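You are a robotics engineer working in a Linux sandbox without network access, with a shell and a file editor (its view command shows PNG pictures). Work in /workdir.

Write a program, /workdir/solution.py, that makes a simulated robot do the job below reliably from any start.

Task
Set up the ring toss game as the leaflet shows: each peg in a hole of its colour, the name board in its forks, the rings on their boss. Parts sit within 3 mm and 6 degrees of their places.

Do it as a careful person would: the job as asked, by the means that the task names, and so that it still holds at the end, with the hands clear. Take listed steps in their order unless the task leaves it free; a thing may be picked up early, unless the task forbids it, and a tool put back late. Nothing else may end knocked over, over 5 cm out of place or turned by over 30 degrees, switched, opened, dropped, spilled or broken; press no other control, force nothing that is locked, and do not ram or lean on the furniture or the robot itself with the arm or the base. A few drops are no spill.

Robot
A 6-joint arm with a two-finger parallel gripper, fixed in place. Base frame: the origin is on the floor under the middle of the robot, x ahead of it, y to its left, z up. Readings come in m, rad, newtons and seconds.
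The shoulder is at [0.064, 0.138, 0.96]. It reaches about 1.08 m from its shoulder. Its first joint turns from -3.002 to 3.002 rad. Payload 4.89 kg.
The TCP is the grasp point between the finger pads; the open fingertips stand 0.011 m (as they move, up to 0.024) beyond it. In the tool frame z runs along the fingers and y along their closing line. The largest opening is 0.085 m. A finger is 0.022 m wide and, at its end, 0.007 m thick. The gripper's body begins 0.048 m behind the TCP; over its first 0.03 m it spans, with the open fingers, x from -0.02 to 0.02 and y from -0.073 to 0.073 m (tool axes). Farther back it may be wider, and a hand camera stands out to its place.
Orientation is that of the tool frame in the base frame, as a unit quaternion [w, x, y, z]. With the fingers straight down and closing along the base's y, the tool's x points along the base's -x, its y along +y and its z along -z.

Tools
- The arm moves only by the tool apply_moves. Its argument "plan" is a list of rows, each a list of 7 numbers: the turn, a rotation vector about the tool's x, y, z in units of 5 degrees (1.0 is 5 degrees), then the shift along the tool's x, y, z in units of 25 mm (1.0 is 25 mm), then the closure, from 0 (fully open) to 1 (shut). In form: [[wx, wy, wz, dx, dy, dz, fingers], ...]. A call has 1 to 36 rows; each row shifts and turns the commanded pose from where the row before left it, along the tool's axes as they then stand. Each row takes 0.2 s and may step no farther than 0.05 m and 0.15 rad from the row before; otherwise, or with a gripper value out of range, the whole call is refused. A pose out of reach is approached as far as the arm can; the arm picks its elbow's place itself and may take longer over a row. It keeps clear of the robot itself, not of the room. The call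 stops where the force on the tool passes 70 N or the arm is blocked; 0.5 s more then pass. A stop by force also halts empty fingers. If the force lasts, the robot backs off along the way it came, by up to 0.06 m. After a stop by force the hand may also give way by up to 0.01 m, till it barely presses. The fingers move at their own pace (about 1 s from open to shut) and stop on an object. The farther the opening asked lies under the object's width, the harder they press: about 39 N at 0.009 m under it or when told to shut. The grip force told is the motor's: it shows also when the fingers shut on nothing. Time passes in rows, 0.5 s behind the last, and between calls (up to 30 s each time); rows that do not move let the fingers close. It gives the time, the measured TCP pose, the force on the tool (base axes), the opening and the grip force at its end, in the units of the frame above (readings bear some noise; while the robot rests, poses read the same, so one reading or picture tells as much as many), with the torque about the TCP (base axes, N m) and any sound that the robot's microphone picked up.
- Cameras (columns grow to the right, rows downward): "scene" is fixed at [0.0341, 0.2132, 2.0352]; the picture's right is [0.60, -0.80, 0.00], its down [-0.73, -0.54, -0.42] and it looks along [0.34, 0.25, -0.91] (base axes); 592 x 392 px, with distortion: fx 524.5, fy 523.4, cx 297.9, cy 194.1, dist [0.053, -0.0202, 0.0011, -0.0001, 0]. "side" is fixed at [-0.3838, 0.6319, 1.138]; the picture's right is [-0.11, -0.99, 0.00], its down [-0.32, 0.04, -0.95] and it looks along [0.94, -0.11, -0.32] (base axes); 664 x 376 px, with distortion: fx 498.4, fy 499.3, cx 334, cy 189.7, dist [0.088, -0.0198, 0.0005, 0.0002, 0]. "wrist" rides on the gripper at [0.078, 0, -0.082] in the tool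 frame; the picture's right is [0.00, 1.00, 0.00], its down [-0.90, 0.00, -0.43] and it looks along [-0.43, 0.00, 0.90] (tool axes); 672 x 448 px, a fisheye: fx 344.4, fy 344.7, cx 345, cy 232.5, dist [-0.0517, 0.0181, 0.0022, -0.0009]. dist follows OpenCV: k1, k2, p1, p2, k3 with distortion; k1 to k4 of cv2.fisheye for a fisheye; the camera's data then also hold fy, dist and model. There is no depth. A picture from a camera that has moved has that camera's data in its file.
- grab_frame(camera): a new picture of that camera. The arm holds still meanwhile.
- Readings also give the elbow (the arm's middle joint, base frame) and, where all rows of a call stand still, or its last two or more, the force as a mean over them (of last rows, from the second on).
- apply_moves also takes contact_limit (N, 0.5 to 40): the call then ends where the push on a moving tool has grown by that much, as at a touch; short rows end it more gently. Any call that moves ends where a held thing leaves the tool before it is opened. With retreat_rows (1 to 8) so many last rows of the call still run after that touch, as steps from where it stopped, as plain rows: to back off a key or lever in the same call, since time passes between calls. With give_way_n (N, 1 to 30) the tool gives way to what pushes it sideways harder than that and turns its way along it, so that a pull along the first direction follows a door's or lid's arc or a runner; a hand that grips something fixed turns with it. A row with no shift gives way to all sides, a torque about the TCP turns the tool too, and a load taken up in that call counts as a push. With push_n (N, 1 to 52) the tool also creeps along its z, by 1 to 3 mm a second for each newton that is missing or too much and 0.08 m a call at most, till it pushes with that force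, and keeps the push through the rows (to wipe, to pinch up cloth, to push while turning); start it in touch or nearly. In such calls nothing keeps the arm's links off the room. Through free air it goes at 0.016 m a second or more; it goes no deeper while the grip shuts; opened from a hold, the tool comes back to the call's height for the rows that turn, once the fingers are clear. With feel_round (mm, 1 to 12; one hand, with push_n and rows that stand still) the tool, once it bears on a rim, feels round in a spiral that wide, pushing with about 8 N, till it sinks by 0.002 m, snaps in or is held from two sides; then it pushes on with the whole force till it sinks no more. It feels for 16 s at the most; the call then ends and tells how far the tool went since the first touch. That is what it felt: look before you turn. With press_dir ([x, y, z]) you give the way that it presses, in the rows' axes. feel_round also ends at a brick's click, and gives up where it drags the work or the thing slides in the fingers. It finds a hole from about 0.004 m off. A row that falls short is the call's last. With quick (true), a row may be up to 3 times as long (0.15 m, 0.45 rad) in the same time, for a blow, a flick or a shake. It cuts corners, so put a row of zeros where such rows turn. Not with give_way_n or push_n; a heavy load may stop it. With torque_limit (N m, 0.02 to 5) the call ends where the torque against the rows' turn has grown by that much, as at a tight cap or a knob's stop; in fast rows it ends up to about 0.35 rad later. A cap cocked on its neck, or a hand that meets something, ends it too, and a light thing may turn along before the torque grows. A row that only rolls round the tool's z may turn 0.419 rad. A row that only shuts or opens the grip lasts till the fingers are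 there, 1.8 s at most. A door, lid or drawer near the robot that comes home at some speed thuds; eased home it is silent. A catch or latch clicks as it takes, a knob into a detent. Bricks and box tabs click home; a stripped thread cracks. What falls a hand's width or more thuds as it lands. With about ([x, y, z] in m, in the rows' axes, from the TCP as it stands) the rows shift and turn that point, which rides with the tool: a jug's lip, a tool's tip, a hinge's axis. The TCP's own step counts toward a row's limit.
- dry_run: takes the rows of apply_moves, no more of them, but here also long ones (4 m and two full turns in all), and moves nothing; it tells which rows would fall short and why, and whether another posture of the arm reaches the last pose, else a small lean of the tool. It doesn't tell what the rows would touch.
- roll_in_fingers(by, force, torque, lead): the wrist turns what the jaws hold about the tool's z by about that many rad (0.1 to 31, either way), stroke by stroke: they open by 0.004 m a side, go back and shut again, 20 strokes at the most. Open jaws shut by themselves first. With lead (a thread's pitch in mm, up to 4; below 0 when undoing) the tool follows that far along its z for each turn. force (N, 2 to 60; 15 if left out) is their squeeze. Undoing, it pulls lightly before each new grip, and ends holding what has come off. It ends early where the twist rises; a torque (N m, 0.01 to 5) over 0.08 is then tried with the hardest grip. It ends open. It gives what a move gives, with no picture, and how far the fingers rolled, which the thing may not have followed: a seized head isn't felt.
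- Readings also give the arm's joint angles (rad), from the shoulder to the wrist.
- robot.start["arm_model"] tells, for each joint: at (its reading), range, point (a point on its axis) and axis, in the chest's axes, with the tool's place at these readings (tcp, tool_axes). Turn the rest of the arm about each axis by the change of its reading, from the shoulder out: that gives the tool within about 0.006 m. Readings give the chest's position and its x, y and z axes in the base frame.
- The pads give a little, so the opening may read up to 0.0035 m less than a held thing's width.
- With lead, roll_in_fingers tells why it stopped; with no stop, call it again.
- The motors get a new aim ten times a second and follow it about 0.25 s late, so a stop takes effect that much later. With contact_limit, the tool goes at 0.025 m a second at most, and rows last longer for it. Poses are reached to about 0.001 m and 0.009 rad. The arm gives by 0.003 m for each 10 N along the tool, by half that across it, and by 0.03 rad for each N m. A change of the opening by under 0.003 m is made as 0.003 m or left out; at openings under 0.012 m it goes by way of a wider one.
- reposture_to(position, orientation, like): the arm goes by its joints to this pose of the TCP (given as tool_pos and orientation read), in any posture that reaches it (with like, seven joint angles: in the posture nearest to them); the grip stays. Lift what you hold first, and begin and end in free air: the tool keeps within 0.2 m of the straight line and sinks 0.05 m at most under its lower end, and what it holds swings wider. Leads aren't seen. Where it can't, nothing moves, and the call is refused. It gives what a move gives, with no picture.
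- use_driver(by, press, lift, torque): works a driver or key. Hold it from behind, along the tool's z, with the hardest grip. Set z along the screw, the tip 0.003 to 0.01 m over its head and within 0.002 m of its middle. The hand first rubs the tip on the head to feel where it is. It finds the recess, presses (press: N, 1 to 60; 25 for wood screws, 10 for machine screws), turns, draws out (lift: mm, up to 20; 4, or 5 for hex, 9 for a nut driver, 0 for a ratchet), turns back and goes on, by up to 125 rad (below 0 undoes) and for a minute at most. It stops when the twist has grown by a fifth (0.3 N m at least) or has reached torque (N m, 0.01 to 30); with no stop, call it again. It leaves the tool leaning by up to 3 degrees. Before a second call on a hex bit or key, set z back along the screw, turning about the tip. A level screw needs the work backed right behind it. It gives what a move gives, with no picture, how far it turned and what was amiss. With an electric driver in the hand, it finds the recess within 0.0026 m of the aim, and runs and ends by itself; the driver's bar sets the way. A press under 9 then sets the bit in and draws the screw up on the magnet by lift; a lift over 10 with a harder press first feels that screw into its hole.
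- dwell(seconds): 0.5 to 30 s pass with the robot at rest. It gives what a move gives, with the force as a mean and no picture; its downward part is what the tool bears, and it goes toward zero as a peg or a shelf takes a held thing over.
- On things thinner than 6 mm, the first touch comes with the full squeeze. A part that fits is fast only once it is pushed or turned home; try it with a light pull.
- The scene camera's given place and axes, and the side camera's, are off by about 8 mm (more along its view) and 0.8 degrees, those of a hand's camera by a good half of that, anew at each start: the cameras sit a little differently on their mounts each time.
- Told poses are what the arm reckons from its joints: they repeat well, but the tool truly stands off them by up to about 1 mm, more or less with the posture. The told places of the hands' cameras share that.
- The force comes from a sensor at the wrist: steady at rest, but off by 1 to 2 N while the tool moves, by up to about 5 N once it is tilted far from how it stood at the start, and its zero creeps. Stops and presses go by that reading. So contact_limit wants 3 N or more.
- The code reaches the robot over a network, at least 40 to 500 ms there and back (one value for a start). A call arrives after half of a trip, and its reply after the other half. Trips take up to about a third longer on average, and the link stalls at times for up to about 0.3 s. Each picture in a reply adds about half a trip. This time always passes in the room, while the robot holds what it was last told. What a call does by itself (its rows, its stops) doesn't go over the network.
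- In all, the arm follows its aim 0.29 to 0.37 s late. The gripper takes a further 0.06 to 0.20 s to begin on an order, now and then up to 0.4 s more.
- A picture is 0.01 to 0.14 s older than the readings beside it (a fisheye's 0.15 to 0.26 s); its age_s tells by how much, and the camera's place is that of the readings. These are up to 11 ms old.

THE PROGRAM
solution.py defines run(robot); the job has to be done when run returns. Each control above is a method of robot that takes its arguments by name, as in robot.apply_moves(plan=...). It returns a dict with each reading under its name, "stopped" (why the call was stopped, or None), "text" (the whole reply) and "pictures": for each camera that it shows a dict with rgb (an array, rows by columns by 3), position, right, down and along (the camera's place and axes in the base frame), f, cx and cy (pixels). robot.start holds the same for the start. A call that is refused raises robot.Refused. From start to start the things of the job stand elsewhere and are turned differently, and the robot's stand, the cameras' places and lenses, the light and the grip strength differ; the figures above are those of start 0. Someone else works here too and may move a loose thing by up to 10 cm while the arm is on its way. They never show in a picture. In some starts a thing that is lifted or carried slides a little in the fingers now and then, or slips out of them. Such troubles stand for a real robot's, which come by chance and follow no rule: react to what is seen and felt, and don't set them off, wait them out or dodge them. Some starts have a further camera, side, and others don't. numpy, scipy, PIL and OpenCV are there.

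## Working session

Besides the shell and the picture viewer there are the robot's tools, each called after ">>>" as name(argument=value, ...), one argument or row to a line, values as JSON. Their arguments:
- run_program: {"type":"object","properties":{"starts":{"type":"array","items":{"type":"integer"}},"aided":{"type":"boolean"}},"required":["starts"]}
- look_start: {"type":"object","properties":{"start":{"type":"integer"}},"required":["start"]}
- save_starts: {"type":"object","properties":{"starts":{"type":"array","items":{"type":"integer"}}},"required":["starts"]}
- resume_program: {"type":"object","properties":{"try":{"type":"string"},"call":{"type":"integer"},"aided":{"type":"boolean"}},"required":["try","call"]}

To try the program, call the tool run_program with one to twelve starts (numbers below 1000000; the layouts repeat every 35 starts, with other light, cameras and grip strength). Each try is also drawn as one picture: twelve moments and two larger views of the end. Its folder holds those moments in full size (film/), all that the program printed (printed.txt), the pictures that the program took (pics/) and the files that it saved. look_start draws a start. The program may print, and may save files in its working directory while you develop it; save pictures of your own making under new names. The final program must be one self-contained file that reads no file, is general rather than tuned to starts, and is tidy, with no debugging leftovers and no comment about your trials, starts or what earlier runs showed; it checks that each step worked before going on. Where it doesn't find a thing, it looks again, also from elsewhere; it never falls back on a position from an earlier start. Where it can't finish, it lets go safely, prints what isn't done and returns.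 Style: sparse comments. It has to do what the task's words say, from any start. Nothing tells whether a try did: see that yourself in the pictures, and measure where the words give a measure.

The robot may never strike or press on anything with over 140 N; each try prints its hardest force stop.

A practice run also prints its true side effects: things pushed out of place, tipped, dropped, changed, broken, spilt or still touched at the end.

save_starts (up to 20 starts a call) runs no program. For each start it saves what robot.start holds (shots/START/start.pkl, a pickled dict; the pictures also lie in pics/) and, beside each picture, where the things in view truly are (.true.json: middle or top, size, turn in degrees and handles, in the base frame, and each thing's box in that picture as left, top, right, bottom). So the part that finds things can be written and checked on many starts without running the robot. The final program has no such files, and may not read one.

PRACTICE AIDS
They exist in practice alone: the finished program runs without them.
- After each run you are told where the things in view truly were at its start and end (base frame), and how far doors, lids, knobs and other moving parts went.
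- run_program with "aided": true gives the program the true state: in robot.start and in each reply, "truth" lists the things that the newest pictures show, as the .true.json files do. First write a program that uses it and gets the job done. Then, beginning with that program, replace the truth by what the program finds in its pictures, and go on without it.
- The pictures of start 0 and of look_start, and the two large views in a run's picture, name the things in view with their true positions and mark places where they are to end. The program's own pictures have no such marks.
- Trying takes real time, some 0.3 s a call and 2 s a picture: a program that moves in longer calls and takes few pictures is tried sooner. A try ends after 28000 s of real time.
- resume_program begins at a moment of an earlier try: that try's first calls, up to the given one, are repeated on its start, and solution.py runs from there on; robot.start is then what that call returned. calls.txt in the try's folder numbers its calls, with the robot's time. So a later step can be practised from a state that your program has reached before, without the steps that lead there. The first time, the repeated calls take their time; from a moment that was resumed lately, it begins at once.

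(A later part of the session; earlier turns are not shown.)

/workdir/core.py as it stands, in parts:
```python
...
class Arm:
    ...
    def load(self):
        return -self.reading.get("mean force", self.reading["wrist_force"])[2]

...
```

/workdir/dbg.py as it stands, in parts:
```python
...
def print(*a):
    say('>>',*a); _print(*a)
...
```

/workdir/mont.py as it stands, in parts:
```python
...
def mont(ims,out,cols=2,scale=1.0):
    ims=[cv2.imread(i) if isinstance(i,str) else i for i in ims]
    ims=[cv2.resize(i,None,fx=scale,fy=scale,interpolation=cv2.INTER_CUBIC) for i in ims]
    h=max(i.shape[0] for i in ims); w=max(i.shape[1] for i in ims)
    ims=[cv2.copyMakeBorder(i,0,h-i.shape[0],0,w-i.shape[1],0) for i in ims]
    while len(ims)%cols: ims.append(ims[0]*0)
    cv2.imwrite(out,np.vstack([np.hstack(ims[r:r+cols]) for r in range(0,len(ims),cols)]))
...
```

>>> run_program(
  starts=[1000,1001,1002,1003,1004,1005,1006,1007,1008,1009,1010,1011],
)

```text
start 1000: the program ran to its end; ended at 1067 s after 446 calls; force stops 0; side effects: none; picture: runs/025_start1000/film.png
truly, at the start (base frame, m): ring toss board middle [0.328, 0.534, 0.754], turned -48.0 degrees; yellow peg middle [0.185, 0.719, 0.768], turned -47.0 degrees; blue peg middle [0.222, 0.753, 0.775], turned -47.0 degrees; red peg middle [0.198, 0.652, 0.743], turned -129.0 degrees; red peg middle [0.114, 0.619, 0.728], turned -46.0 degrees; yellow peg middle [0.151, 0.755, 0.768], turned -47.0 degrees; blue peg middle [0.187, 0.79, 0.775], turned -47.0 degrees; blue peg middle [0.153, 0.826, 0.775], turned -47.0 degrees; red peg middle [0.267, 0.717, 0.742], turned 39.0 degrees; yellow peg middle [0.117, 0.792, 0.768], turned -47.0 degrees; green fork post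 middle [0.543, 0.442, 0.739], turned 25.0 degrees; green fork post middle [0.615, 0.304, 0.766], turned -45.0 degrees; name board middle [0.633, 0.393, 0.758], turned -45.0 degrees; orange ring middle [0.47, 0.346, 0.734], turned -45.0 degrees; orange ring middle [0.528, 0.288, 0.734], turned -45.0 degrees; orange ring middle [0.587, 0.229, 0.734], turned -45.0 degrees
truly, at the end (base frame, m): ring toss board middle [0.328, 0.534, 0.754], turned -48.0 degrees; yellow peg middle [0.294, 0.449, 0.77], turned -76.0 degrees; blue peg middle [0.347, 0.498, 0.777], turned -75.0 degrees; red peg middle [0.243, 0.505, 0.762], turned -27.0 degrees; red peg middle [0.4, 0.546, 0.762], turned -108.0 degrees; yellow peg middle [0.297, 0.553, 0.77], turned -73.0 degrees; blue peg middle [0.193, 0.56, 0.777], turned -64.0 degrees; blue peg middle [0.35, 0.601, 0.777], turned -73.0 degrees; red peg middle [0.246, 0.608, 0.762], turned 9.0 degrees; yellow peg middle [0.299, 0.657, 0.77], turned -74.0 degrees; green fork post middle [0.332, 0.694, 0.767], turned -48.0 degrees; green fork post middle [0.441, 0.576, 0.767], turned -48.0 degrees; name board middle [0.387, 0.635, 0.798], turned -48.0 degrees; orange ring middle [0.348, 0.393, 0.75], turned -56.0 degrees; orange ring middle [0.348, 0.394, 0.762], turned -12.0 degrees; orange ring middle [0.348, 0.394, 0.774], turned 11.0 degrees
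Trying again: something is in the way of a ring.
The game is set up.

start 1001: the program ran to its end; ended at 1093 s after 413 calls; force stops 0; side effects: none; picture: runs/025_start1001/film.png
truly, at the start (base frame, m): ring toss board middle [0.328, 0.62, 0.754], turned -44.0 degrees; yellow peg middle [0.184, 0.785, 0.768], turned -45.0 degrees; blue peg middle [0.219, 0.82, 0.775], turned -45.0 degrees; red peg middle [0.211, 0.73, 0.753], turned 111.0 degrees; red peg middle [0.269, 0.865, 0.728], turned -43.0 degrees; yellow peg middle [0.148, 0.82, 0.768], turned -45.0 degrees; blue peg middle [0.184, 0.856, 0.775], turned -45.0 degrees; blue peg middle [0.148, 0.891, 0.775], turned -45.0 degrees; red peg middle [0.221, 0.883, 0.752], turned -76.0 degrees; yellow peg middle [0.113, 0.856, 0.768], turned -45.0 degrees; green fork post middle [0.515, 0.496, 0.765], turned -99.0 degrees; green fork post middle [0.615, 0.375, 0.766], turned -45.0 degrees; name board middle [0.633, 0.463, 0.758], turned -45.0 degrees; orange ring middle [0.469, 0.417, 0.734], turned -45.0 degrees; orange ring middle [0.528, 0.359, 0.734], turned -45.0 degrees; orange ring middle [0.587, 0.3, 0.734], turned -45.0 degrees
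truly, at the end (base frame, m): ring toss board middle [0.329, 0.62, 0.754], turned -44.0 degrees; yellow peg middle [0.299, 0.533, 0.77], turned -73.0 degrees; blue peg middle [0.192, 0.637, 0.777], turned -55.0 degrees; red peg middle [0.243, 0.689, 0.762], turned 105.0 degrees; red peg middle [0.246, 0.585, 0.762], turned -14.0 degrees; yellow peg middle [0.296, 0.637, 0.77], turned -57.0 degrees; blue peg middle [0.35, 0.585, 0.777], turned -75.0 degrees; blue peg middle [0.346, 0.688, 0.777], turned -70.0 degrees; red peg middle [0.4, 0.637, 0.762], turned -90.0 degrees; yellow peg middle [0.293, 0.741, 0.77], turned -76.0 degrees; green fork post middle [0.439, 0.669, 0.767], turned -44.0 degrees; green fork post middle [0.324, 0.78, 0.767], turned -44.0 degrees; name board middle [0.381, 0.725, 0.798], turned -44.0 degrees; orange ring middle [0.357, 0.481, 0.75], turned -57.0 degrees; orange ring middle [0.357, 0.481, 0.762], turned 27.0 degrees; orange ring middle [0.357, 0.48, 0.774], turned -3.0 degrees
The game is set up.

start 1002: the program ran to its end; ended at 1002 s after 399 calls; force stops 0; side effects: none; picture: runs/025_start1002/film.png
truly, at the start (base frame, m): ring toss board middle [0.429, 0.636, 0.754], turned -46.0 degrees; yellow peg middle [0.29, 0.82, 0.768], turned -45.0 degrees; blue peg middle [0.325, 0.856, 0.775], turned -45.0 degrees; red peg middle [0.254, 0.98, 0.752], turned 169.0 degrees; red peg middle [0.348, 0.798, 0.743], turned 69.0 degrees; yellow peg middle [0.254, 0.856, 0.768], turned -45.0 degrees; blue peg middle [0.29, 0.891, 0.775], turned -45.0 degrees; blue peg middle [0.254, 0.926, 0.775], turned -45.0 degrees; red peg middle [0.388, 0.849, 0.74], turned 163.0 degrees; yellow peg middle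 [0.219, 0.891, 0.768], turned -45.0 degrees; green fork post middle [0.598, 0.522, 0.765], turned 34.0 degrees; green fork post middle [0.723, 0.409, 0.766], turned -45.0 degrees; name board middle [0.741, 0.498, 0.758], turned -45.0 degrees; orange ring middle [0.577, 0.452, 0.734], turned -45.0 degrees; orange ring middle [0.636, 0.394, 0.734], turned -45.0 degrees; orange ring middle [0.694, 0.335, 0.734], turned -45.0 degrees
truly, at the end (base frame, m): ring toss board middle [0.429, 0.636, 0.754], turned -46.0 degrees; yellow peg middle [0.398, 0.551, 0.77], turned -78.0 degrees; blue peg middle [0.449, 0.6, 0.777], turned -71.0 degrees; red peg middle [0.346, 0.604, 0.762], turned 151.0 degrees; red peg middle [0.346, 0.708, 0.762], turned 73.0 degrees; yellow peg middle [0.398, 0.655, 0.77], turned -84.0 degrees; blue peg middle [0.45, 0.704, 0.777], turned -71.0 degrees; blue peg middle [0.293, 0.658, 0.777], turned -43.0 degrees; red peg middle [0.501, 0.65, 0.762], turned -57.0 degrees; yellow peg middle [0.398, 0.758, 0.77], turned -70.0 degrees; green fork post middle [0.43, 0.796, 0.767], turned 134.0 degrees; green fork post middle [0.541, 0.681, 0.767], turned -46.0 degrees; name board middle [0.486, 0.739, 0.798], turned -46.0 degrees; orange ring middle [0.453, 0.496, 0.75], turned -57.0 degrees; orange ring middle [0.453, 0.496, 0.762], turned 23.0 degrees; orange ring middle [0.453, 0.496, 0.774], turned 4.0 degrees
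The game is set up.

start 1003: the program ran to its end; ended at 1080 s after 408 calls; force stops 0; side effects: none; picture: runs/025_start1003/film.png
truly, at the start (base frame, m): ring toss board middle [0.31, 0.59, 0.754], turned -48.0 degrees; yellow peg middle [0.184, 0.785, 0.768], turned -45.0 degrees; blue peg middle [0.219, 0.82, 0.775], turned -45.0 degrees; red peg middle [0.179, 0.702, 0.745], turned 160.0 degrees; red peg middle [0.113, 0.785, 0.76], turned -45.0 degrees; yellow peg middle [0.148, 0.82, 0.768], turned -45.0 degrees; blue peg middle [0.184, 0.856, 0.775], turned -45.0 degrees; blue peg middle [0.148, 0.891, 0.775], turned -45.0 degrees; red peg middle [0.053, 0.851, 0.752], turned -89.0 degrees; yellow peg middle [0.113, 0.856, 0.768], turned -45.0 degrees; green fork post middle [0.513, 0.467, 0.765], turned -113.0 degrees; green fork post middle [0.615, 0.375, 0.766], turned -45.0 degrees; name board middle [0.633, 0.463, 0.758], turned -45.0 degrees; orange ring middle [0.469, 0.417, 0.734], turned -45.0 degrees; orange ring middle [0.528, 0.359, 0.734], turned -45.0 degrees; orange ring middle [0.587, 0.3, 0.734], turned -45.0 degrees
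truly, at the end (base frame, m): ring toss board middle [0.31, 0.59, 0.754], turned -48.0 degrees; yellow peg middle [0.279, 0.61, 0.77], turned -63.0 degrees; blue peg middle [0.329, 0.554, 0.777], turned -83.0 degrees; red peg middle [0.383, 0.601, 0.762], turned -44.0 degrees; red peg middle [0.226, 0.561, 0.762], turned -61.0 degrees; yellow peg middle [0.276, 0.505, 0.77], turned -63.0 degrees; blue peg middle [0.176, 0.617, 0.777], turned -67.0 degrees; blue peg middle [0.333, 0.657, 0.777], turned -69.0 degrees; red peg middle [0.229, 0.665, 0.762], turned -111.0 degrees; yellow peg middle [0.283, 0.713, 0.77], turned -69.0 degrees; green fork post middle [0.317, 0.751, 0.767], turned -48.0 degrees; green fork post middle [0.423, 0.631, 0.767], turned -48.0 degrees; name board middle [0.37, 0.691, 0.798], turned 132.0 degrees; orange ring middle [0.33, 0.45, 0.762], turned -20.0 degrees; orange ring middle [0.329, 0.449, 0.75], turned -64.0 degrees; orange ring middle [0.329, 0.449, 0.774], turned -3.0 degrees
Trying again: something is in the way of a ring.
The game is set up.

start 1004: the program ran to its end; ended at 964 s after 387 calls; force stops 0; side effects: none; picture: runs/025_start1004/film.png
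truly, at the start (base frame, m): ring toss board middle [0.362, 0.567, 0.754], turned -47.0 degrees; yellow peg middle [0.255, 0.785, 0.768], turned -45.0 degrees; blue peg middle [0.29, 0.82, 0.775], turned -45.0 degrees; red peg middle [0.191, 0.723, 0.752], turned 101.0 degrees; red peg middle [0.184, 0.785, 0.76], turned -45.0 degrees; yellow peg middle [0.219, 0.82, 0.768], turned -45.0 degrees; blue peg middle [0.255, 0.856, 0.775], turned -45.0 degrees; blue peg middle [0.219, 0.891, 0.775], turned -45.0 degrees; red peg middle [0.333, 0.781, 0.741], turned 159.0 degrees; yellow peg middle [0.184, 0.856, 0.768], turned -45.0 degrees; green fork post middle [0.615, 0.445, 0.766], turned -45.0 degrees; green fork post middle [0.686, 0.375, 0.766], turned -45.0 degrees; name board middle [0.704, 0.463, 0.758], turned -45.0 degrees; orange ring middle [0.54, 0.417, 0.734], turned -45.0 degrees; orange ring middle [0.599, 0.359, 0.734], turned -45.0 degrees; orange ring middle [0.658, 0.3, 0.734], turned -45.0 degrees
truly, at the end (base frame, m): ring toss board middle [0.362, 0.567, 0.754], turned -47.0 degrees; yellow peg middle [0.328, 0.482, 0.77], turned -73.0 degrees; blue peg middle [0.381, 0.531, 0.777], turned -86.0 degrees; red peg middle [0.435, 0.579, 0.762], turned 85.0 degrees; red peg middle [0.28, 0.642, 0.762], turned -57.0 degrees; yellow peg middle [0.331, 0.586, 0.77], turned -62.0 degrees; blue peg middle [0.228, 0.593, 0.777], turned -68.0 degrees; blue peg middle [0.384, 0.635, 0.777], turned -68.0 degrees; red peg middle [0.278, 0.538, 0.762], turned -131.0 degrees; yellow peg middle [0.333, 0.69, 0.77], turned -73.0 degrees; green fork post middle [0.475, 0.61, 0.767], turned -48.0 degrees; green fork post middle [0.367, 0.728, 0.767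], turned -48.0 degrees; name board middle [0.421, 0.669, 0.798], turned -48.0 degrees; orange ring middle [0.381, 0.427, 0.75], turned 36.0 degrees; orange ring middle [0.383, 0.427, 0.762], turned 23.0 degrees; orange ring middle [0.383, 0.427, 0.774], turned -6.0 degrees
The game is set up.

start 1005: the program ran to its end; ended at 1037 s after 427 calls; force stops 0; side effects: none; picture: runs/025_start1005/film.png
truly, at the start (base frame, m): ring toss board middle [0.319, 0.592, 0.754], turned -40.0 degrees; yellow peg middle [0.184, 0.785, 0.768], turned -45.0 degrees; blue peg middle [0.219, 0.82, 0.775], turned -45.0 degrees; red peg middle [0.05, 0.891, 0.728], turned -128.0 degrees; red peg middle [0.113, 0.785, 0.76], turned -45.0 degrees; yellow peg middle [0.148, 0.82, 0.768], turned -45.0 degrees; blue peg middle [0.184, 0.856, 0.775], turned -45.0 degrees; blue peg middle [0.148, 0.891, 0.775], turned -45.0 degrees; red peg middle [0.022, 0.787, 0.728], turned -55.0 degrees; yellow peg middle [0.113, 0.856, 0.768], turned -45.0 degrees; green fork post middle [0.454, 0.343, 0.757], turned 137.0 degrees; green fork post middle [0.615, 0.375, 0.766], turned -45.0 degrees; name board middle [0.633, 0.463, 0.758], turned -45.0 degrees; orange ring middle [0.47, 0.417, 0.734], turned -45.0 degrees; orange ring middle [0.528, 0.359, 0.734], turned -45.0 degrees; orange ring middle [0.587, 0.3, 0.734], turned -45.0 degrees
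truly, at the end (base frame, m): ring toss board middle [0.319, 0.592, 0.754], turned -40.0 degrees; yellow peg middle [0.296, 0.503, 0.77], turned -67.0 degrees; blue peg middle [0.182, 0.6, 0.777], turned -51.0 degrees; red peg middle [0.228, 0.656, 0.762], turned 139.0 degrees; red peg middle [0.389, 0.613, 0.762], turned -63.0 degrees; yellow peg middle [0.285, 0.606, 0.77], turned -74.0 degrees; blue peg middle [0.343, 0.559, 0.777], turned -70.0 degrees; blue peg middle [0.332, 0.661, 0.777], turned -63.0 degrees; red peg middle [0.239, 0.552, 0.762], turned 69.0 degrees; yellow peg middle [0.275, 0.71, 0.77], turned -73.0 degrees; green fork post middle [0.425, 0.648, 0.767], turned 140.0 degrees; green fork post middle [0.303, 0.752, 0.767], turned -40.0 degrees; name board middle [0.365, 0.699, 0.798], turned -40.0 degrees; orange ring middle [0.358, 0.455, 0.75], turned 31.0 degrees; orange ring middle [0.357, 0.455, 0.762], turned 29.0 degrees; orange ring middle [0.355, 0.456, 0.774], turned 7.0 degrees
The game is set up.

start 1006: the program ran to its end; ended at 923 s after 421 calls; force stops 0; side effects: none; picture: runs/025_start1006/film.png
truly, at the start (base frame, m): ring toss board middle [0.327, 0.536, 0.754], turned -42.0 degrees; yellow peg middle [0.219, 0.75, 0.768], turned -45.0 degrees; blue peg middle [0.255, 0.785, 0.775], turned -45.0 degrees; red peg middle [0.259, 0.878, 0.728], turned -35.0 degrees; red peg middle [0.236, 0.688, 0.745], turned 158.0 degrees; yellow peg middle [0.184, 0.785, 0.768], turned -45.0 degrees; blue peg middle [0.219, 0.82, 0.775], turned -45.0 degrees; blue peg middle [0.184, 0.856, 0.775], turned -45.0 degrees; red peg middle [0.129, 0.715, 0.752], turned 3.0 degrees; yellow peg middle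 [0.148, 0.82, 0.768], turned -45.0 degrees; green fork post middle [0.58, 0.41, 0.766], turned -45.0 degrees; green fork post middle [0.651, 0.339, 0.766], turned -45.0 degrees; name board middle [0.668, 0.428, 0.758], turned -45.0 degrees; orange ring middle [0.505, 0.382, 0.734], turned -45.0 degrees; orange ring middle [0.564, 0.323, 0.734], turned -45.0 degrees; orange ring middle [0.622, 0.264, 0.734], turned -45.0 degrees
truly, at the end (base frame, m): ring toss board middle [0.327, 0.536, 0.754], turned -42.0 degrees; yellow peg middle [0.302, 0.448, 0.77], turned -74.0 degrees; blue peg middle [0.19, 0.548, 0.777], turned -63.0 degrees; red peg middle [0.246, 0.498, 0.762], turned 19.0 degrees; red peg middle [0.238, 0.601, 0.762], turned 141.0 degrees; yellow peg middle [0.294, 0.552, 0.77], turned -74.0 degrees; blue peg middle [0.342, 0.605, 0.777], turned -74.0 degrees; blue peg middle [0.35, 0.502, 0.777], turned -69.0 degrees; red peg middle [0.398, 0.555, 0.762], turned -24.0 degrees; yellow peg middle [0.286, 0.656, 0.77], turned -62.0 degrees; green fork post middle [0.435, 0.589, 0.767], turned -42.0 degrees; green fork post middle [0.316, 0.696, 0.767], turned -42.0 degrees; name board middle [0.375, 0.643, 0.798], turned -42.0 degrees; orange ring middle [0.361, 0.398, 0.75], turned 30.0 degrees; orange ring middle [0.362, 0.396, 0.762], turned 32.0 degrees; orange ring middle [0.361, 0.397, 0.774], turned 3.0 degrees
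The game is set up.

start 1007: the program ran to its end; ended at 1011 s after 431 calls; force stops 0; side effects: none; picture: runs/025_start1007/film.png
truly, at the start (base frame, m): ring toss board middle [0.431, 0.565, 0.754], turned -44.0 degrees; yellow peg middle [0.291, 0.753, 0.768], turned -46.0 degrees; blue peg middle [0.326, 0.788, 0.775], turned -46.0 degrees; red peg middle [0.31, 0.691, 0.742], turned 36.0 degrees; red peg middle [0.251, 0.661, 0.752], turned 120.0 degrees; yellow peg middle [0.256, 0.789, 0.768], turned -46.0 degrees; blue peg middle [0.291, 0.824, 0.775], turned -46.0 degrees; blue peg middle [0.256, 0.86, 0.775], turned -46.0 degrees; red peg middle [0.129, 0.75, 0.728], turned -50.0 degrees; yellow peg middle [0.221, 0.825, 0.768], turned -46.0 degrees; green fork post middle [0.566, 0.455, 0.73], turned 13.0 degrees; green fork post middle [0.721, 0.339, 0.766], turned -45.0 degrees; name board middle [0.739, 0.428, 0.758], turned -45.0 degrees; orange ring middle [0.575, 0.381, 0.734], turned -45.0 degrees; orange ring middle [0.634, 0.323, 0.734], turned -45.0 degrees; orange ring middle [0.693, 0.264, 0.734], turned -45.0 degrees
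truly, at the end (base frame, m): ring toss board middle [0.431, 0.565, 0.754], turned -44.0 degrees; yellow peg middle [0.398, 0.582, 0.77], turned -80.0 degrees; blue peg middle [0.448, 0.634, 0.777], turned -79.0 degrees; red peg middle [0.345, 0.634, 0.762], turned 17.0 degrees; red peg middle [0.349, 0.53, 0.762], turned 103.0 degrees; yellow peg middle [0.394, 0.686, 0.77], turned -79.0 degrees; blue peg middle [0.453, 0.53, 0.777], turned -78.0 degrees; blue peg middle [0.294, 0.583, 0.777], turned -60.0 degrees; red peg middle [0.502, 0.581, 0.762], turned -73.0 degrees; yellow peg middle [0.402, 0.478, 0.77], turned -61.0 degrees; green fork post middle [0.426, 0.726, 0.767], turned -44.0 degrees; green fork post middle [0.541, 0.614, 0.767], turned -44.0 degrees; name board middle [0.484, 0.671, 0.798], turned -44.0 degrees; orange ring middle [0.461, 0.426, 0.75], turned 27.0 degrees; orange ring middle [0.46, 0.426, 0.762], turned 30.0 degrees; orange ring middle [0.46, 0.425, 0.774], turned 8.0 degrees
The game is set up.

start 1008: the program ran to its end; ended at 931 s after 397 calls; force stops 0; side effects: none; picture: runs/025_start1008/film.png
truly, at the start (base frame, m): ring toss board middle [0.328, 0.622, 0.754], turned -41.0 degrees; yellow peg middle [0.206, 0.836, 0.768], turned -50.0 degrees; blue peg middle [0.244, 0.868, 0.775], turned -50.0 degrees; red peg middle [0.167, 0.804, 0.76], turned -50.0 degrees; red peg middle [0.135, 0.842, 0.76], turned -50.0 degrees; yellow peg middle [0.173, 0.874, 0.768], turned -50.0 degrees; blue peg middle [0.211, 0.906, 0.775], turned -50.0 degrees; blue peg middle [0.179, 0.945, 0.775], turned -50.0 degrees; red peg middle [0.103, 0.88, 0.76], turned -50.0 degrees; yellow peg middle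 [0.141, 0.912, 0.768], turned -50.0 degrees; green fork post middle [0.455, 0.348, 0.757], turned 50.0 degrees; green fork post middle [0.651, 0.41, 0.766], turned -45.0 degrees; name board middle [0.668, 0.499, 0.758], turned -45.0 degrees; orange ring middle [0.505, 0.453, 0.734], turned -45.0 degrees; orange ring middle [0.564, 0.394, 0.734], turned -45.0 degrees; orange ring middle [0.622, 0.335, 0.734], turned -45.0 degrees
truly, at the end (base frame, m): ring toss board middle [0.328, 0.622, 0.754], turned -41.0 degrees; yellow peg middle [0.304, 0.534, 0.77], turned -76.0 degrees; blue peg middle [0.352, 0.589, 0.777], turned -80.0 degrees; red peg middle [0.398, 0.642, 0.762], turned -80.0 degrees; red peg middle [0.238, 0.687, 0.762], turned -54.0 degrees; yellow peg middle [0.295, 0.638, 0.77], turned -72.0 degrees; blue peg middle [0.191, 0.633, 0.777], turned -55.0 degrees; blue peg middle [0.342, 0.692, 0.777], turned -69.0 degrees; red peg middle [0.248, 0.583, 0.762], turned -58.0 degrees; yellow peg middle [0.286, 0.742, 0.77], turned -50.0 degrees; green fork post middle [0.315, 0.782, 0.767], turned 139.0 degrees; green fork post middle [0.436, 0.677, 0.767], turned -41.0 degrees; name board middle [0.376, 0.729, 0.798], turned -41.0 degrees; orange ring middle [0.364, 0.485, 0.75], turned 31.0 degrees; orange ring middle [0.364, 0.485, 0.762], turned 27.0 degrees; orange ring middle [0.364, 0.484, 0.774], turned -1.0 degrees
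Trying again: something is in the way of a ring.
The game is set up.

start 1009: the program ran to its end; ended at 852 s after 391 calls; force stops 0; side effects: none; picture: runs/025_start1009/film.png
truly, at the start (base frame, m): ring toss board middle [0.502, 0.562, 0.754], turned -43.0 degrees; yellow peg middle [0.361, 0.75, 0.768], turned -45.0 degrees; blue peg middle [0.396, 0.785, 0.775], turned -45.0 degrees; red peg middle [0.247, 0.834, 0.752], turned -118.0 degrees; red peg middle [0.415, 0.723, 0.743], turned 18.0 degrees; yellow peg middle [0.325, 0.785, 0.768], turned -45.0 degrees; blue peg middle [0.361, 0.82, 0.775], turned -45.0 degrees; blue peg middle [0.325, 0.856, 0.775], turned -45.0 degrees; red peg middle [0.331, 0.905, 0.752], turned 106.0 degrees; yellow peg middle [0.29, 0.82, 0.768], turned -45.0 degrees; green fork post middle [0.68, 0.44, 0.739], turned 97.0 degrees; green fork post middle [0.792, 0.339, 0.766], turned -45.0 degrees; name board middle [0.81, 0.428, 0.758], turned -45.0 degrees; orange ring middle [0.644, 0.379, 0.734], turned -44.0 degrees; orange ring middle [0.705, 0.323, 0.734], turned -45.0 degrees; orange ring middle [0.764, 0.264, 0.734], turned -45.0 degrees
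truly, at the end (base frame, m): ring toss board middle [0.502, 0.562, 0.754], turned -43.0 degrees; yellow peg middle [0.475, 0.476, 0.77], turned -96.0 degrees; blue peg middle [0.366, 0.578, 0.777], turned -73.0 degrees; red peg middle [0.416, 0.631, 0.762], turned -140.0 degrees; red peg middle [0.421, 0.527, 0.762], turned 103.0 degrees; yellow peg middle [0.465, 0.682, 0.77], turned -73.0 degrees; blue peg middle [0.524, 0.527, 0.777], turned -87.0 degrees; blue peg middle [0.519, 0.631, 0.777], turned -65.0 degrees; red peg middle [0.574, 0.58, 0.762], turned 81.0 degrees; yellow peg middle [0.47, 0.579, 0.77], turned -63.0 degrees; green fork post middle [0.495, 0.722, 0.767], turned -43.0 degrees; green fork post middle [0.612, 0.613, 0.767], turned -43.0 degrees; name board middle [0.553, 0.667, 0.798], turned -43.0 degrees; orange ring middle [0.532, 0.423, 0.75], turned -34.0 degrees; orange ring middle [0.534, 0.424, 0.762], turned -30.0 degrees; orange ring middle [0.534, 0.421, 0.774], turned -56.0 degrees
The game is set up.

start 1010: the program ran to its end; ended at 957 s after 449 calls; force stops 0; side effects: none; picture: runs/025_start1010/film.png
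truly, at the start (base frame, m): ring toss board middle [0.355, 0.564, 0.754], turned -46.0 degrees; yellow peg middle [0.219, 0.75, 0.768], turned -45.0 degrees; blue peg middle [0.255, 0.785, 0.775], turned -45.0 degrees; red peg middle [0.065, 0.832, 0.728], turned -132.0 degrees; red peg middle [0.181, 0.662, 0.752], turned -127.0 degrees; yellow peg middle [0.184, 0.785, 0.768], turned -45.0 degrees; blue peg middle [0.219, 0.82, 0.775], turned -45.0 degrees; blue peg middle [0.184, 0.856, 0.775], turned -45.0 degrees; red peg middle [0.113, 0.785, 0.76], turned -45.0 degrees; yellow peg middle [0.148, 0.82, 0.768], turned -45.0 degrees; green fork post middle [0.554, 0.442, 0.765], turned -175.0 degrees; green fork post middle [0.651, 0.339, 0.766], turned -45.0 degrees; name board middle [0.668, 0.428, 0.758], turned -45.0 degrees; orange ring middle [0.505, 0.382, 0.734], turned -45.0 degrees; orange ring middle [0.564, 0.323, 0.734], turned -45.0 degrees; orange ring middle [0.622, 0.264, 0.734], turned -45.0 degrees
truly, at the end (base frame, m): ring toss board middle [0.355, 0.564, 0.754], turned -46.0 degrees; yellow peg middle [0.324, 0.478, 0.77], turned -77.0 degrees; blue peg middle [0.376, 0.528, 0.777], turned -76.0 degrees; red peg middle [0.272, 0.533, 0.762], turned -166.0 degrees; red peg middle [0.428, 0.578, 0.762], turned -147.0 degrees; yellow peg middle [0.324, 0.582, 0.77], turned -73.0 degrees; blue peg middle [0.22, 0.586, 0.777], turned -63.0 degrees; blue peg middle [0.375, 0.632, 0.777], turned -71.0 degrees; red peg middle [0.271, 0.636, 0.762], turned -53.0 degrees; yellow peg middle [0.324, 0.686, 0.77], turned -71.0 degrees; green fork post middle [0.468, 0.609, 0.767], turned 134.0 degrees; green fork post middle [0.356, 0.725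, 0.767], turned -46.0 degrees; name board middle [0.412, 0.667, 0.798], turned -46.0 degrees; orange ring middle [0.38, 0.424, 0.75], turned 25.0 degrees; orange ring middle [0.381, 0.424, 0.762], turned 34.0 degrees; orange ring middle [0.38, 0.423, 0.774], turned 3.0 degrees
Trying again: a red peg was moved.
The game is set up.

start 1011: the program ran to its end; ended at 984 s after 394 calls; force stops 0; side effects: none; picture: runs/025_start1011/film.png
truly, at the start (base frame, m): ring toss board middle [0.389, 0.599, 0.754], turned -48.0 degrees; yellow peg middle [0.255, 0.785, 0.768], turned -45.0 degrees; blue peg middle [0.29, 0.82, 0.775], turned -45.0 degrees; red peg middle [0.238, 0.691, 0.746], turned 53.0 degrees; red peg middle [0.282, 0.734, 0.744], turned 112.0 degrees; yellow peg middle [0.219, 0.82, 0.768], turned -45.0 degrees; blue peg middle [0.255, 0.856, 0.775], turned -45.0 degrees; blue peg middle [0.219, 0.891, 0.775], turned -45.0 degrees; red peg middle [0.184, 0.785, 0.76], turned 63.0 degrees; yellow peg middle [0.184, 0.856, 0.768], turned -45.0 degrees; green fork post middle [0.579, 0.487, 0.739], turned -168.0 degrees; green fork post middle [0.686, 0.375, 0.766], turned -45.0 degrees; name board middle [0.704, 0.463, 0.758], turned -45.0 degrees; orange ring middle [0.54, 0.417, 0.734], turned -45.0 degrees; orange ring middle [0.599, 0.359, 0.734], turned -45.0 degrees; orange ring middle [0.658, 0.3, 0.734], turned -45.0 degrees
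truly, at the end (base frame, m): ring toss board middle [0.389, 0.599, 0.754], turned -48.0 degrees; yellow peg middle [0.355, 0.514, 0.77], turned -78.0 degrees; blue peg middle [0.255, 0.626, 0.777], turned -68.0 degrees; red peg middle [0.305, 0.571, 0.762], turned 161.0 degrees; red peg middle [0.309, 0.674, 0.762], turned 135.0 degrees; yellow peg middle [0.359, 0.619, 0.77], turned -76.0 degrees; blue peg middle [0.408, 0.563, 0.777], turned -80.0 degrees; blue peg middle [0.412, 0.667, 0.777], turned -73.0 degrees; red peg middle [0.462, 0.611, 0.762], turned 42.0 degrees; yellow peg middle [0.362, 0.722, 0.77], turned -71.0 degrees; green fork post middle [0.396, 0.76, 0.767], turned 132.0 degrees; green fork post middle [0.502, 0.64, 0.767], turned -48.0 degrees; name board middle [0.45, 0.7, 0.798], turned -48.0 degrees; orange ring middle [0.408, 0.458, 0.75], turned 18.0 degrees; orange ring middle [0.408, 0.458, 0.762], turned 25.0 degrees; orange ring middle [0.408, 0.458, 0.774], turned 2.0 degrees
The game is set up.
```

View /workdir/runs/025_start1003/film.png

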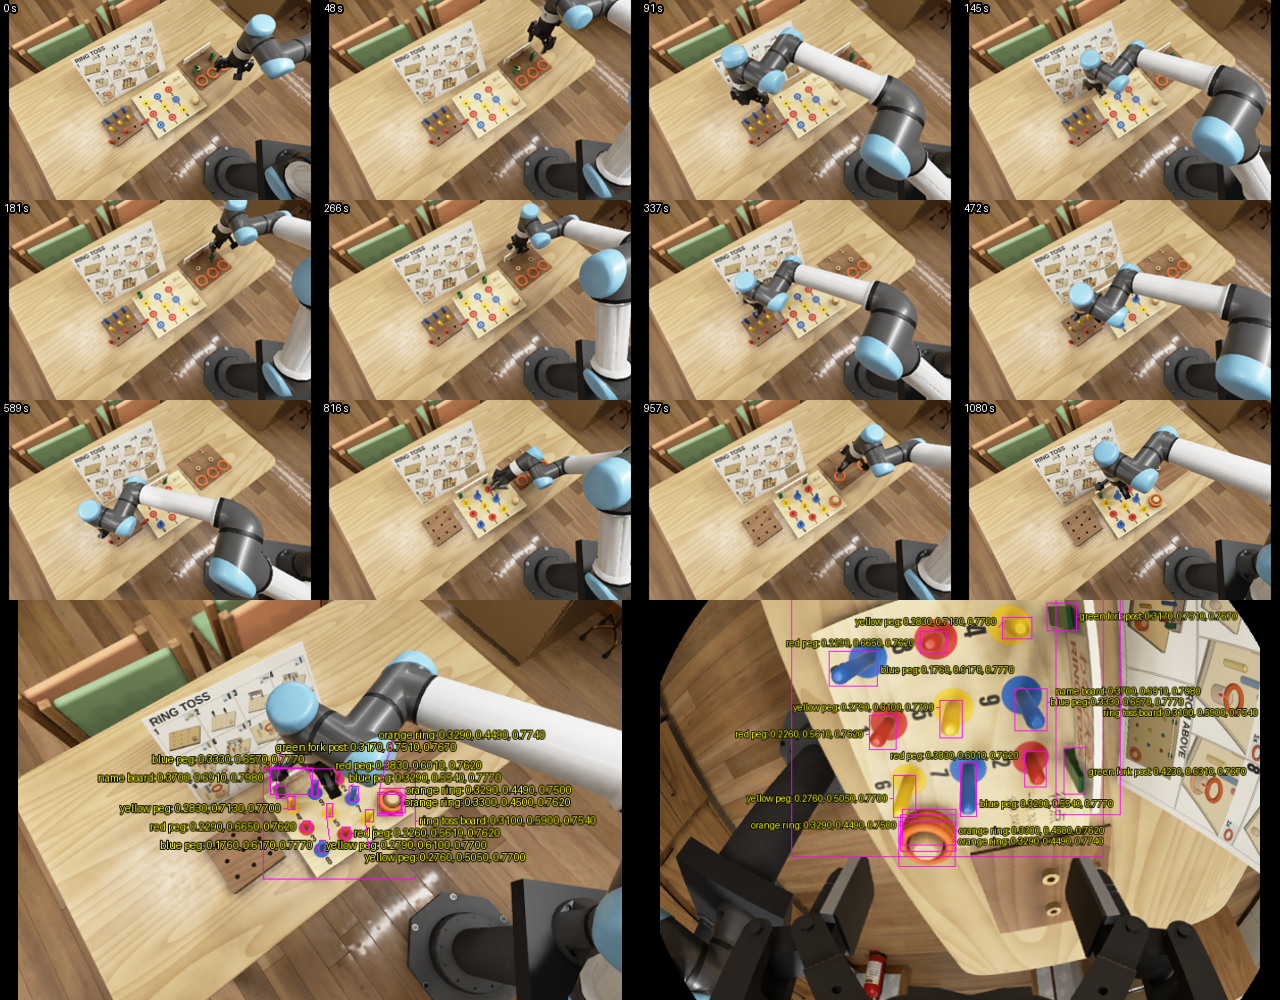

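```bash
cd /workdir; ls runs/025_start1003 runs/025_start1003/film; ls runs/025_start1003/pics | wc -l; head -c 600 runs/025_start1003/calls.txt; echo; tail -70 runs/025_start1003/calls.txt | cut -c1-220
```

```text
runs/025_start1003:
calls.txt
film
film.png
pics
printed.txt
solution.py

runs/025_start1003/film:
00_0s.png
01_48s.png
02_91s.png
03_145s.png
04_181s.png
05_266s.png
06_337s.png
07_472s.png
08_589s.png
09_816s.png
10_957s.png
11_1080s.png
276
1 6.5 s apply_moves
2 6.8 s grab_frame
3 15.1 s apply_moves
4 15.5 s grab_frame
5 20.4 s apply_moves
6 20.7 s grab_frame
7 24.9 s apply_moves
8 25.3 s grab_frame
9 29.5 s apply_moves
10 29.9 s grab_frame
11 33.1 s apply_moves
12 33.6 s grab_frame
13 38.2 s apply_moves
14 38.6 s grab_frame
15 48.2 s apply_moves
16 50.2 s apply_moves
17 50.7 s grab_frame
18 56.0 s apply_moves
19 56.3 s grab_frame
20 60.5 s apply_moves
21 61.0 s grab_frame
22 64.8 s apply_moves
23 65.2 s grab_frame
24 84.2 s apply_moves
25 91.3 s apply_moves
26 91.7 s grab_frame
27 95.7 s apply_moves
28 96.1 s grab_frame
29 100.1
339 907.2 s grab_frame
340 913.6 s apply_moves
341 914.0 s grab_frame
342 916.0 s apply_moves
343 922.6 s apply_moves
344 923.0 s grab_frame
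345 925.6 s apply_moves
346 927.8 s apply_moves
347 929.4 s apply_moves
348 929.8 s grab_frame
349 933.6 s apply_moves
350 934.0 s grab_frame
351 935.8 s apply_moves
352 940.5 s apply_moves
353 942.1 s apply_moves
354 944.6 s apply_moves
355 946.8 s apply_moves
356 951.9 s apply_moves
357 952.3 s grab_frame
358 957.3 s apply_moves
359 957.7 s grab_frame
360 961.5 s apply_moves
361 961.9 s grab_frame
362 963.7 s apply_moves
363 970.3 s apply_moves
364 970.7 s grab_frame
365 973.4 s apply_moves
366 975.5 s apply_moves
367 977.2 s apply_moves
368 977.6 s grab_frame
369 981.1 s apply_moves
370 981.5 s grab_frame
371 983.4 s apply_moves
372 987.5 s apply_moves
373 989.2 s apply_moves
374 991.6 s apply_moves
375 993.7 s apply_moves
376 998.9 s apply_moves
377 999.3 s grab_frame
378 1004.4 s apply_moves
379 1004.7 s grab_frame
380 1008.7 s apply_moves
381 1009.0 s grab_frame
382 1010.9 s apply_moves
383 1017.5 s apply_moves
384 1017.8 s grab_frame
385 1020.5 s apply_moves
386 1022.7 s apply_moves
387 1023.0 s grab_frame
388 1027.6 s apply_moves
389 1028.0 s grab_frame
390 1029.8 s apply_moves
391 1034.0 s apply_moves
392 1035.4 s apply_moves
393 1037.8 s apply_moves
394 1039.8 s apply_moves
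395 1044.6 s apply_moves
396 1045.0 s grab_frame
397 1050.2 s apply_moves
398 1050.6 s grab_frame
399 1055.8 s apply_moves
400 1056.2 s grab_frame
401 1064.9 s apply_moves
402 1065.3 s grab_frame
403 1070.5 s apply_moves
404 1070.9 s grab_frame
405 1075.1 s apply_moves
406 1075.5 s grab_frame
407 1079.5 s apply_moves
408 1079.9 s grab_frame
```

```bash
cd /workdir && cat mont.py; ls runs/025_start1003/pics | grep png | tail -32 | tr '\n' ' '; echo; sed -n 305,345p runs/025_start1003/calls.txt | tr '\n' ';'; echo; cat runs/025_start1003/pics/$(ls runs/025_start1003/pics | grep json | tail -1); cat rp.py
```

```text
import sys, cv2, numpy as np
def mont(ims,out,cols=2,scale=1.0):
    ims=[cv2.imread(i) if isinstance(i,str) else i for i in ims]
    ims=[cv2.resize(i,None,fx=scale,fy=scale,interpolation=cv2.INTER_CUBIC) for i in ims]
    h=max(i.shape[0] for i in ims); w=max(i.shape[1] for i in ims)
    ims=[cv2.copyMakeBorder(i,0,h-i.shape[0],0,w-i.shape[1],0) for i in ims]
    while len(ims)%cols: ims.append(ims[0]*0)
    cv2.imwrite(out,np.vstack([np.hstack(ims[r:r+cols]) for r in range(0,len(ims),cols)]))
if __name__=='__main__':
    mont(sys.argv[4:],sys.argv[1],int(sys.argv[2]),float(sys.argv[3]))
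363_wrist.png 365_wrist.png 367_wrist.png 370_wrist.png 373_wrist.png 380_wrist.png 382_wrist.png 384_wrist.png 386_wrist.png 389_wrist.png 392_wrist.png 396_wrist.png 398_wrist.png 405_wrist.png 408_wrist.png 410_wrist.png 413_wrist.png 417_wrist.png 419_wrist.png 426_wrist.png 428_wrist.png 431_wrist.png 434_wrist.png 437_wrist.png 439_wrist.png 446_wrist.png 448_wrist.png 450_wrist.png 453_wrist.png 455_wrist.png 457_wrist.png 459_wrist.png 
305 792.0 s apply_moves;306 795.6 s apply_moves;307 796.9 s apply_moves;308 797.3 s grab_frame;309 816.4 s apply_moves;310 818.5 s apply_moves;311 820.9 s apply_moves;312 823.1 s apply_moves;313 831.3 s apply_moves;314 837.9 s apply_moves;315 838.3 s grab_frame;316 843.5 s apply_moves;317 843.9 s grab_frame;318 849.1 s apply_moves;319 849.5 s grab_frame;320 856.0 s apply_moves;321 856.3 s grab_frame;322 861.5 s apply_moves;323 861.9 s grab_frame;324 869.3 s apply_moves;325 871.3 s apply_moves;326 871.7 s grab_frame;327 873.5 s apply_moves;328 880.4 s apply_moves;329 881.9 s apply_moves;330 884.3 s apply_moves;331 886.5 s apply_moves;332 888.8 s apply_moves;333 889.1 s grab_frame;334 894.4 s apply_moves;335 894.8 s grab_frame;336 901.1 s apply_moves;337 901.5 s grab_frame;338 906.7 s apply_moves;339 907.2 s grab_frame;340 913.6 s apply_moves;341 914.0 s grab_frame;342 916.0 s apply_moves;343 922.6 s apply_moves;344 923.0 s grab_frame;345 925.6 s apply_moves;
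{"position": [0.2457, 0.7026, 1.0422], "right": [0.8683, 0.4961, 0.0009], "down": [0.3934, -0.6895, 0.6082], "along": [0.3024, -0.5278, -0.7938], "f": 344.4, "cx": 345.0, "cy": 232.5, "fy": 344.7, "dist": [-0.0517, 0.0181, 0.0022, -0.0009], "model": "fisheye", "age_s": 0.189}import pickle,glob,sys
from core import *
import core, tr
core.say=lambda *a:None
SH={s.name:s for s in STEPS+[BOARD,RACK,TRAY,LEAFLET]}
def load(run):
    d=glob.glob('runs/'+run+'*')[0]
    return pickle.load(open(d+'/log.pkl','rb')), int(d.split('start')[1])
def world(e):
    w=World(e['fix']['board']); w.fixtures={SH[k]:v for k,v in e['fix'].items()}; w.located={SH[k] for k in e['loc']}
    w.parts=[Thing(SH[n],T) for n,T in e['parts']]; return w
def view(e):
    p=dict(e['pic']); p['rgb']=cv2.imdecode(p['rgb'],1)
    return View(p,e['mount'],[s.at(e['tool']) for s in finger_solids(e['width'])])
def planner(e,s):
    return Planner(Kinematics(tr.start(s%35)),world(e))
def bf(w,T):
    E=invert(w.board)@T; return 'xyz %s axis %s'%(np.round(E[:3,3]*1000,1),np.round(E[:3,2],2))
def sheet(ims,n=3,k=1.0,out='v/a.png'):
    ims=[cv2.resize(np.clip(i,0,255).astype(np.uint8),None,fx=k,fy=k,interpolation=cv2.INTER_AREA) for i in ims]
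    while len(ims)%n: ims.append(ims[0]*0)
    cv2.imwrite(out,np.vstack([np.hstack(ims[i:i+n]) for i in range(0,len(ims),n)]))
def show(L,idx,n=3,k=0.66):
    ims=[]
    for i in idx:
        im=np.ascontiguousarray(view(L[i]).rgb[...,::-1]).astype(np.uint8); cv2.putText(im,'%d t%d'%(i,L[i]['t']),(5,25),0,0.8,(255,255,255),2); ims.append(im)
    sheet(ims,n,k)
def changes(L,name,a=0,b=None):
    last=set()
    for i,e in list(enumerate(L))[a:b]:
        if not e['fix']: continue
        B=invert(e['fix']['board']); t={(tuple(np.rint(carry(B,x['centre'])*1000).astype(int).tolist()),x['tilt']) for x in e['truth'] or [] if name in x['name']}
        new=[x for x in t if not any(np.abs(np.subtract(x[0],y[0])).max()<3 and abs(x[1]-y[1])<3 for y in last)]
        if new: print(i,int(e['t']),name,new)
        last=t
```

```bash
cd /workdir && cat > pm.py <<'EOF'
import sys,glob,json,cv2,numpy as np
from mont import mont
def pics(run):
    d=glob.glob('runs/'+run)[0]
    calls=[l.split() for l in open(d+'/calls.txt')]
    g=[(int(c[0]),float(c[1])) for c in calls if c[3]=='grab_frame']
    p=sorted(glob.glob(d+'/pics/*_wrist.png'))
    p=p[len(p)-len(g):]
    return {c:(f,t) for (c,t),f in zip(g,p)}
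if __name__=='__main__':
    P=pics(sys.argv[1]); a,b=int(sys.argv[2]),int(sys.argv[3]); ims=[]
    for c,(f,t) in P.items():
        if a<=c<=b:
            im=cv2.imread(f); cv2.putText(im,'%d t%d'%(c,t),(5,25),0,0.8,(255,255,255),2); ims.append(im); print(c,f,json.load(open(f[:-3]+'json'))['position'])
    mont(ims,'v/a.png',int(sys.argv[4]),float(sys.argv[5]))
EOF
python pm.py 025_start1003 321 344 3 0.8
```

```text
321 runs/025_start1003/pics/367_wrist.png [0.4249, 0.3397, 0.9279]
323 runs/025_start1003/pics/370_wrist.png [0.4249, 0.4958, 0.9275]
326 runs/025_start1003/pics/373_wrist.png [0.4641, 0.341, 0.943]
333 runs/025_start1003/pics/380_wrist.png [0.4693, 0.3272, 0.9255]
335 runs/025_start1003/pics/382_wrist.png [0.3912, 0.4625, 0.9252]
337 runs/025_start1003/pics/384_wrist.png [0.5288, 0.2685, 0.9253]
339 runs/025_start1003/pics/386_wrist.png [0.4509, 0.404, 0.9248]
341 runs/025_start1003/pics/389_wrist.png [0.528, 0.2818, 0.9309]
344 runs/025_start1003/pics/392_wrist.png [0.5285, 0.2819, 0.8298]
```

View /workdir/v/a.png

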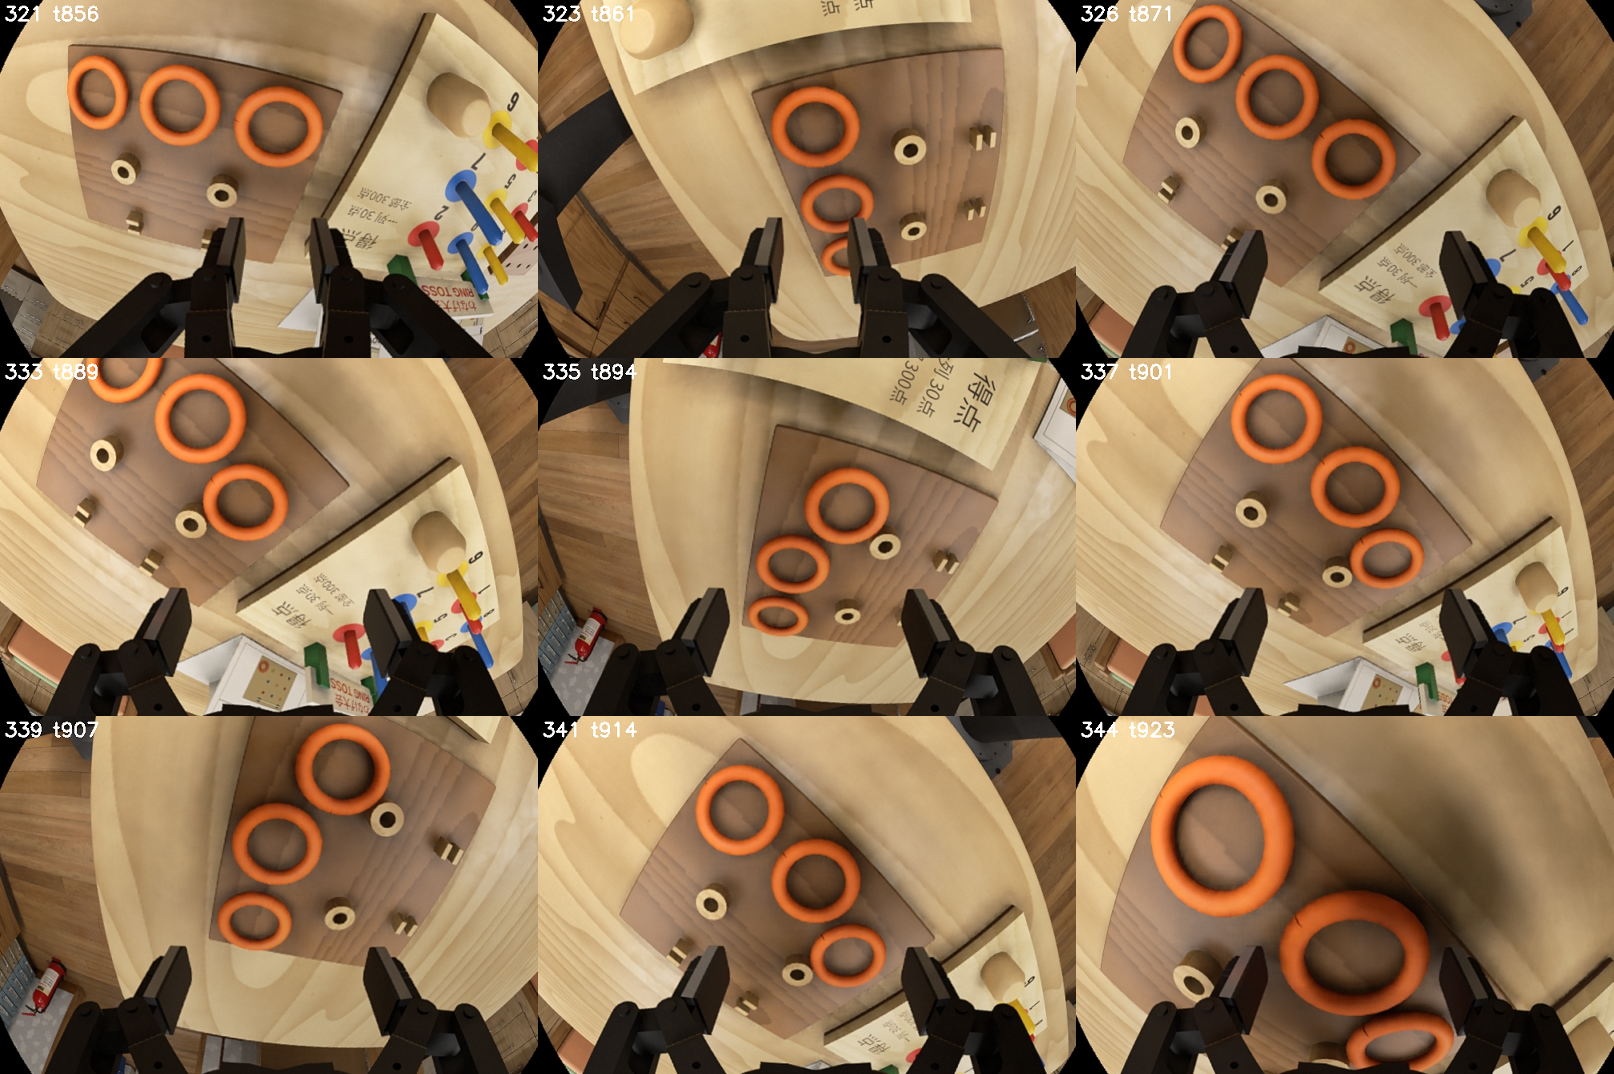

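```bash
cd /workdir && cat > t50.py <<'EOF'
import sys,glob
from pm import *
for run in sys.argv[1:]:
    d=glob.glob('runs/'+run)[0]
    calls=[l.split() for l in open(d+'/calls.txt')]
    print(run,' '.join(c[0]+('G' if c[3]=='grab_frame' else ':%.0f'%(float(c[1])-float(p[1]))) for p,c in list(zip(calls,calls[1:]))[-105:]))
EOF
python t50.py 025_start1000 025_start1008
```

```text
025_start1000 342G 343:2 344:3 345:1 346:1 347:2 348:2 349:2 350:2 351:8 352:6 353G 354:5 355G 356:5 357G 358:6 359G 360:5 361G 362:7 363:2 364G 365:2 366:7 367G 368:2 369:2 370:2 371G 372:3 373G 374:2 375:5 376:1 377:2 378:2 379:5 380G 381:5 382G 383:5 384G 385:2 386:6 387:1 388:2 389:2 390:2 391G 392:5 393G 394:9 395G 396:8 397G 398:7 399G 400:2 401:6 402G 403:2 404:2 405:1 406G 407:3 408G 409:2 410:4 411:2 412:2 413:2 414:4 415G 416:5 417G 418:5 419G 420:2 421:6 422G 423:2 424:2 425G 426:4 427G 428:2 429:4 430:2 431:2 432:2 433:5 434G 435:5 436G 437:5 438G 439:8 440G 441:5 442G 443:4 444G 445:4 446G
025_start1008 293:2 294:1 295G 296:5 297G 298:2 299:4 300:1 301:2 302:2 303:5 304G 305:5 306G 307:5 308G 309:6 310G 311:5 312G 313:4 314:2 315G 316:2 317:7 318G 319:2 320:2 321:2 322G 323:5 324G 325:2 326:4 327:1 328:2 329:2 330:3 331G 332:5 333G 334:4 335G 336:2 337:6 338G 339:2 340:2 341:2 342G 343:5 344G 345:2 346:4 347:1 348:2 349:2 350:4 351G 352:5 353G 354:4 355G 356:2 357:6 358:1 359:2 360:2 361:4 362G 363:5 364G 365:5 366G 367:5 368G 369:4 370G 371:2 372:6 373G 374:2 375:2 376G 377:4 378G 379:2 380:4 381:2 382:2 383:2 384:5 385G 386:4 387G 388:5 389G 390:8 391G 392:5 393G 394:4 395G 396:4 397G
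```

```bash
cd /workdir && python pm.py 025_start1000 382 395 4 0.6 && cp v/a.png v/b.png && python pm.py 025_start1008 353 366 4 0.6 && python mont.py v/a.png 1 1 v/b.png v/a.png
```

```text
382 runs/025_start1000/pics/429_wrist.png [0.4834, 0.2103, 0.9248]
384 runs/025_start1000/pics/431_wrist.png [0.4534, 0.2931, 0.9306]
391 runs/025_start1000/pics/438_wrist.png [0.4392, 0.2885, 0.925]
393 runs/025_start1000/pics/440_wrist.png [0.5749, 0.3668, 0.9243]
395 runs/025_start1000/pics/442_wrist.png [0.5693, 0.241, 0.9256]
353 runs/025_start1008/pics/400_wrist.png [0.5444, 0.3812, 0.9244]
355 runs/025_start1008/pics/402_wrist.png [0.5615, 0.2894, 0.93]
362 runs/025_start1008/pics/409_wrist.png [0.7015, 0.2895, 0.9247]
364 runs/025_start1008/pics/411_wrist.png [0.5445, 0.2896, 0.9253]
366 runs/025_start1008/pics/414_wrist.png [0.6587, 0.3596, 0.9249]
```

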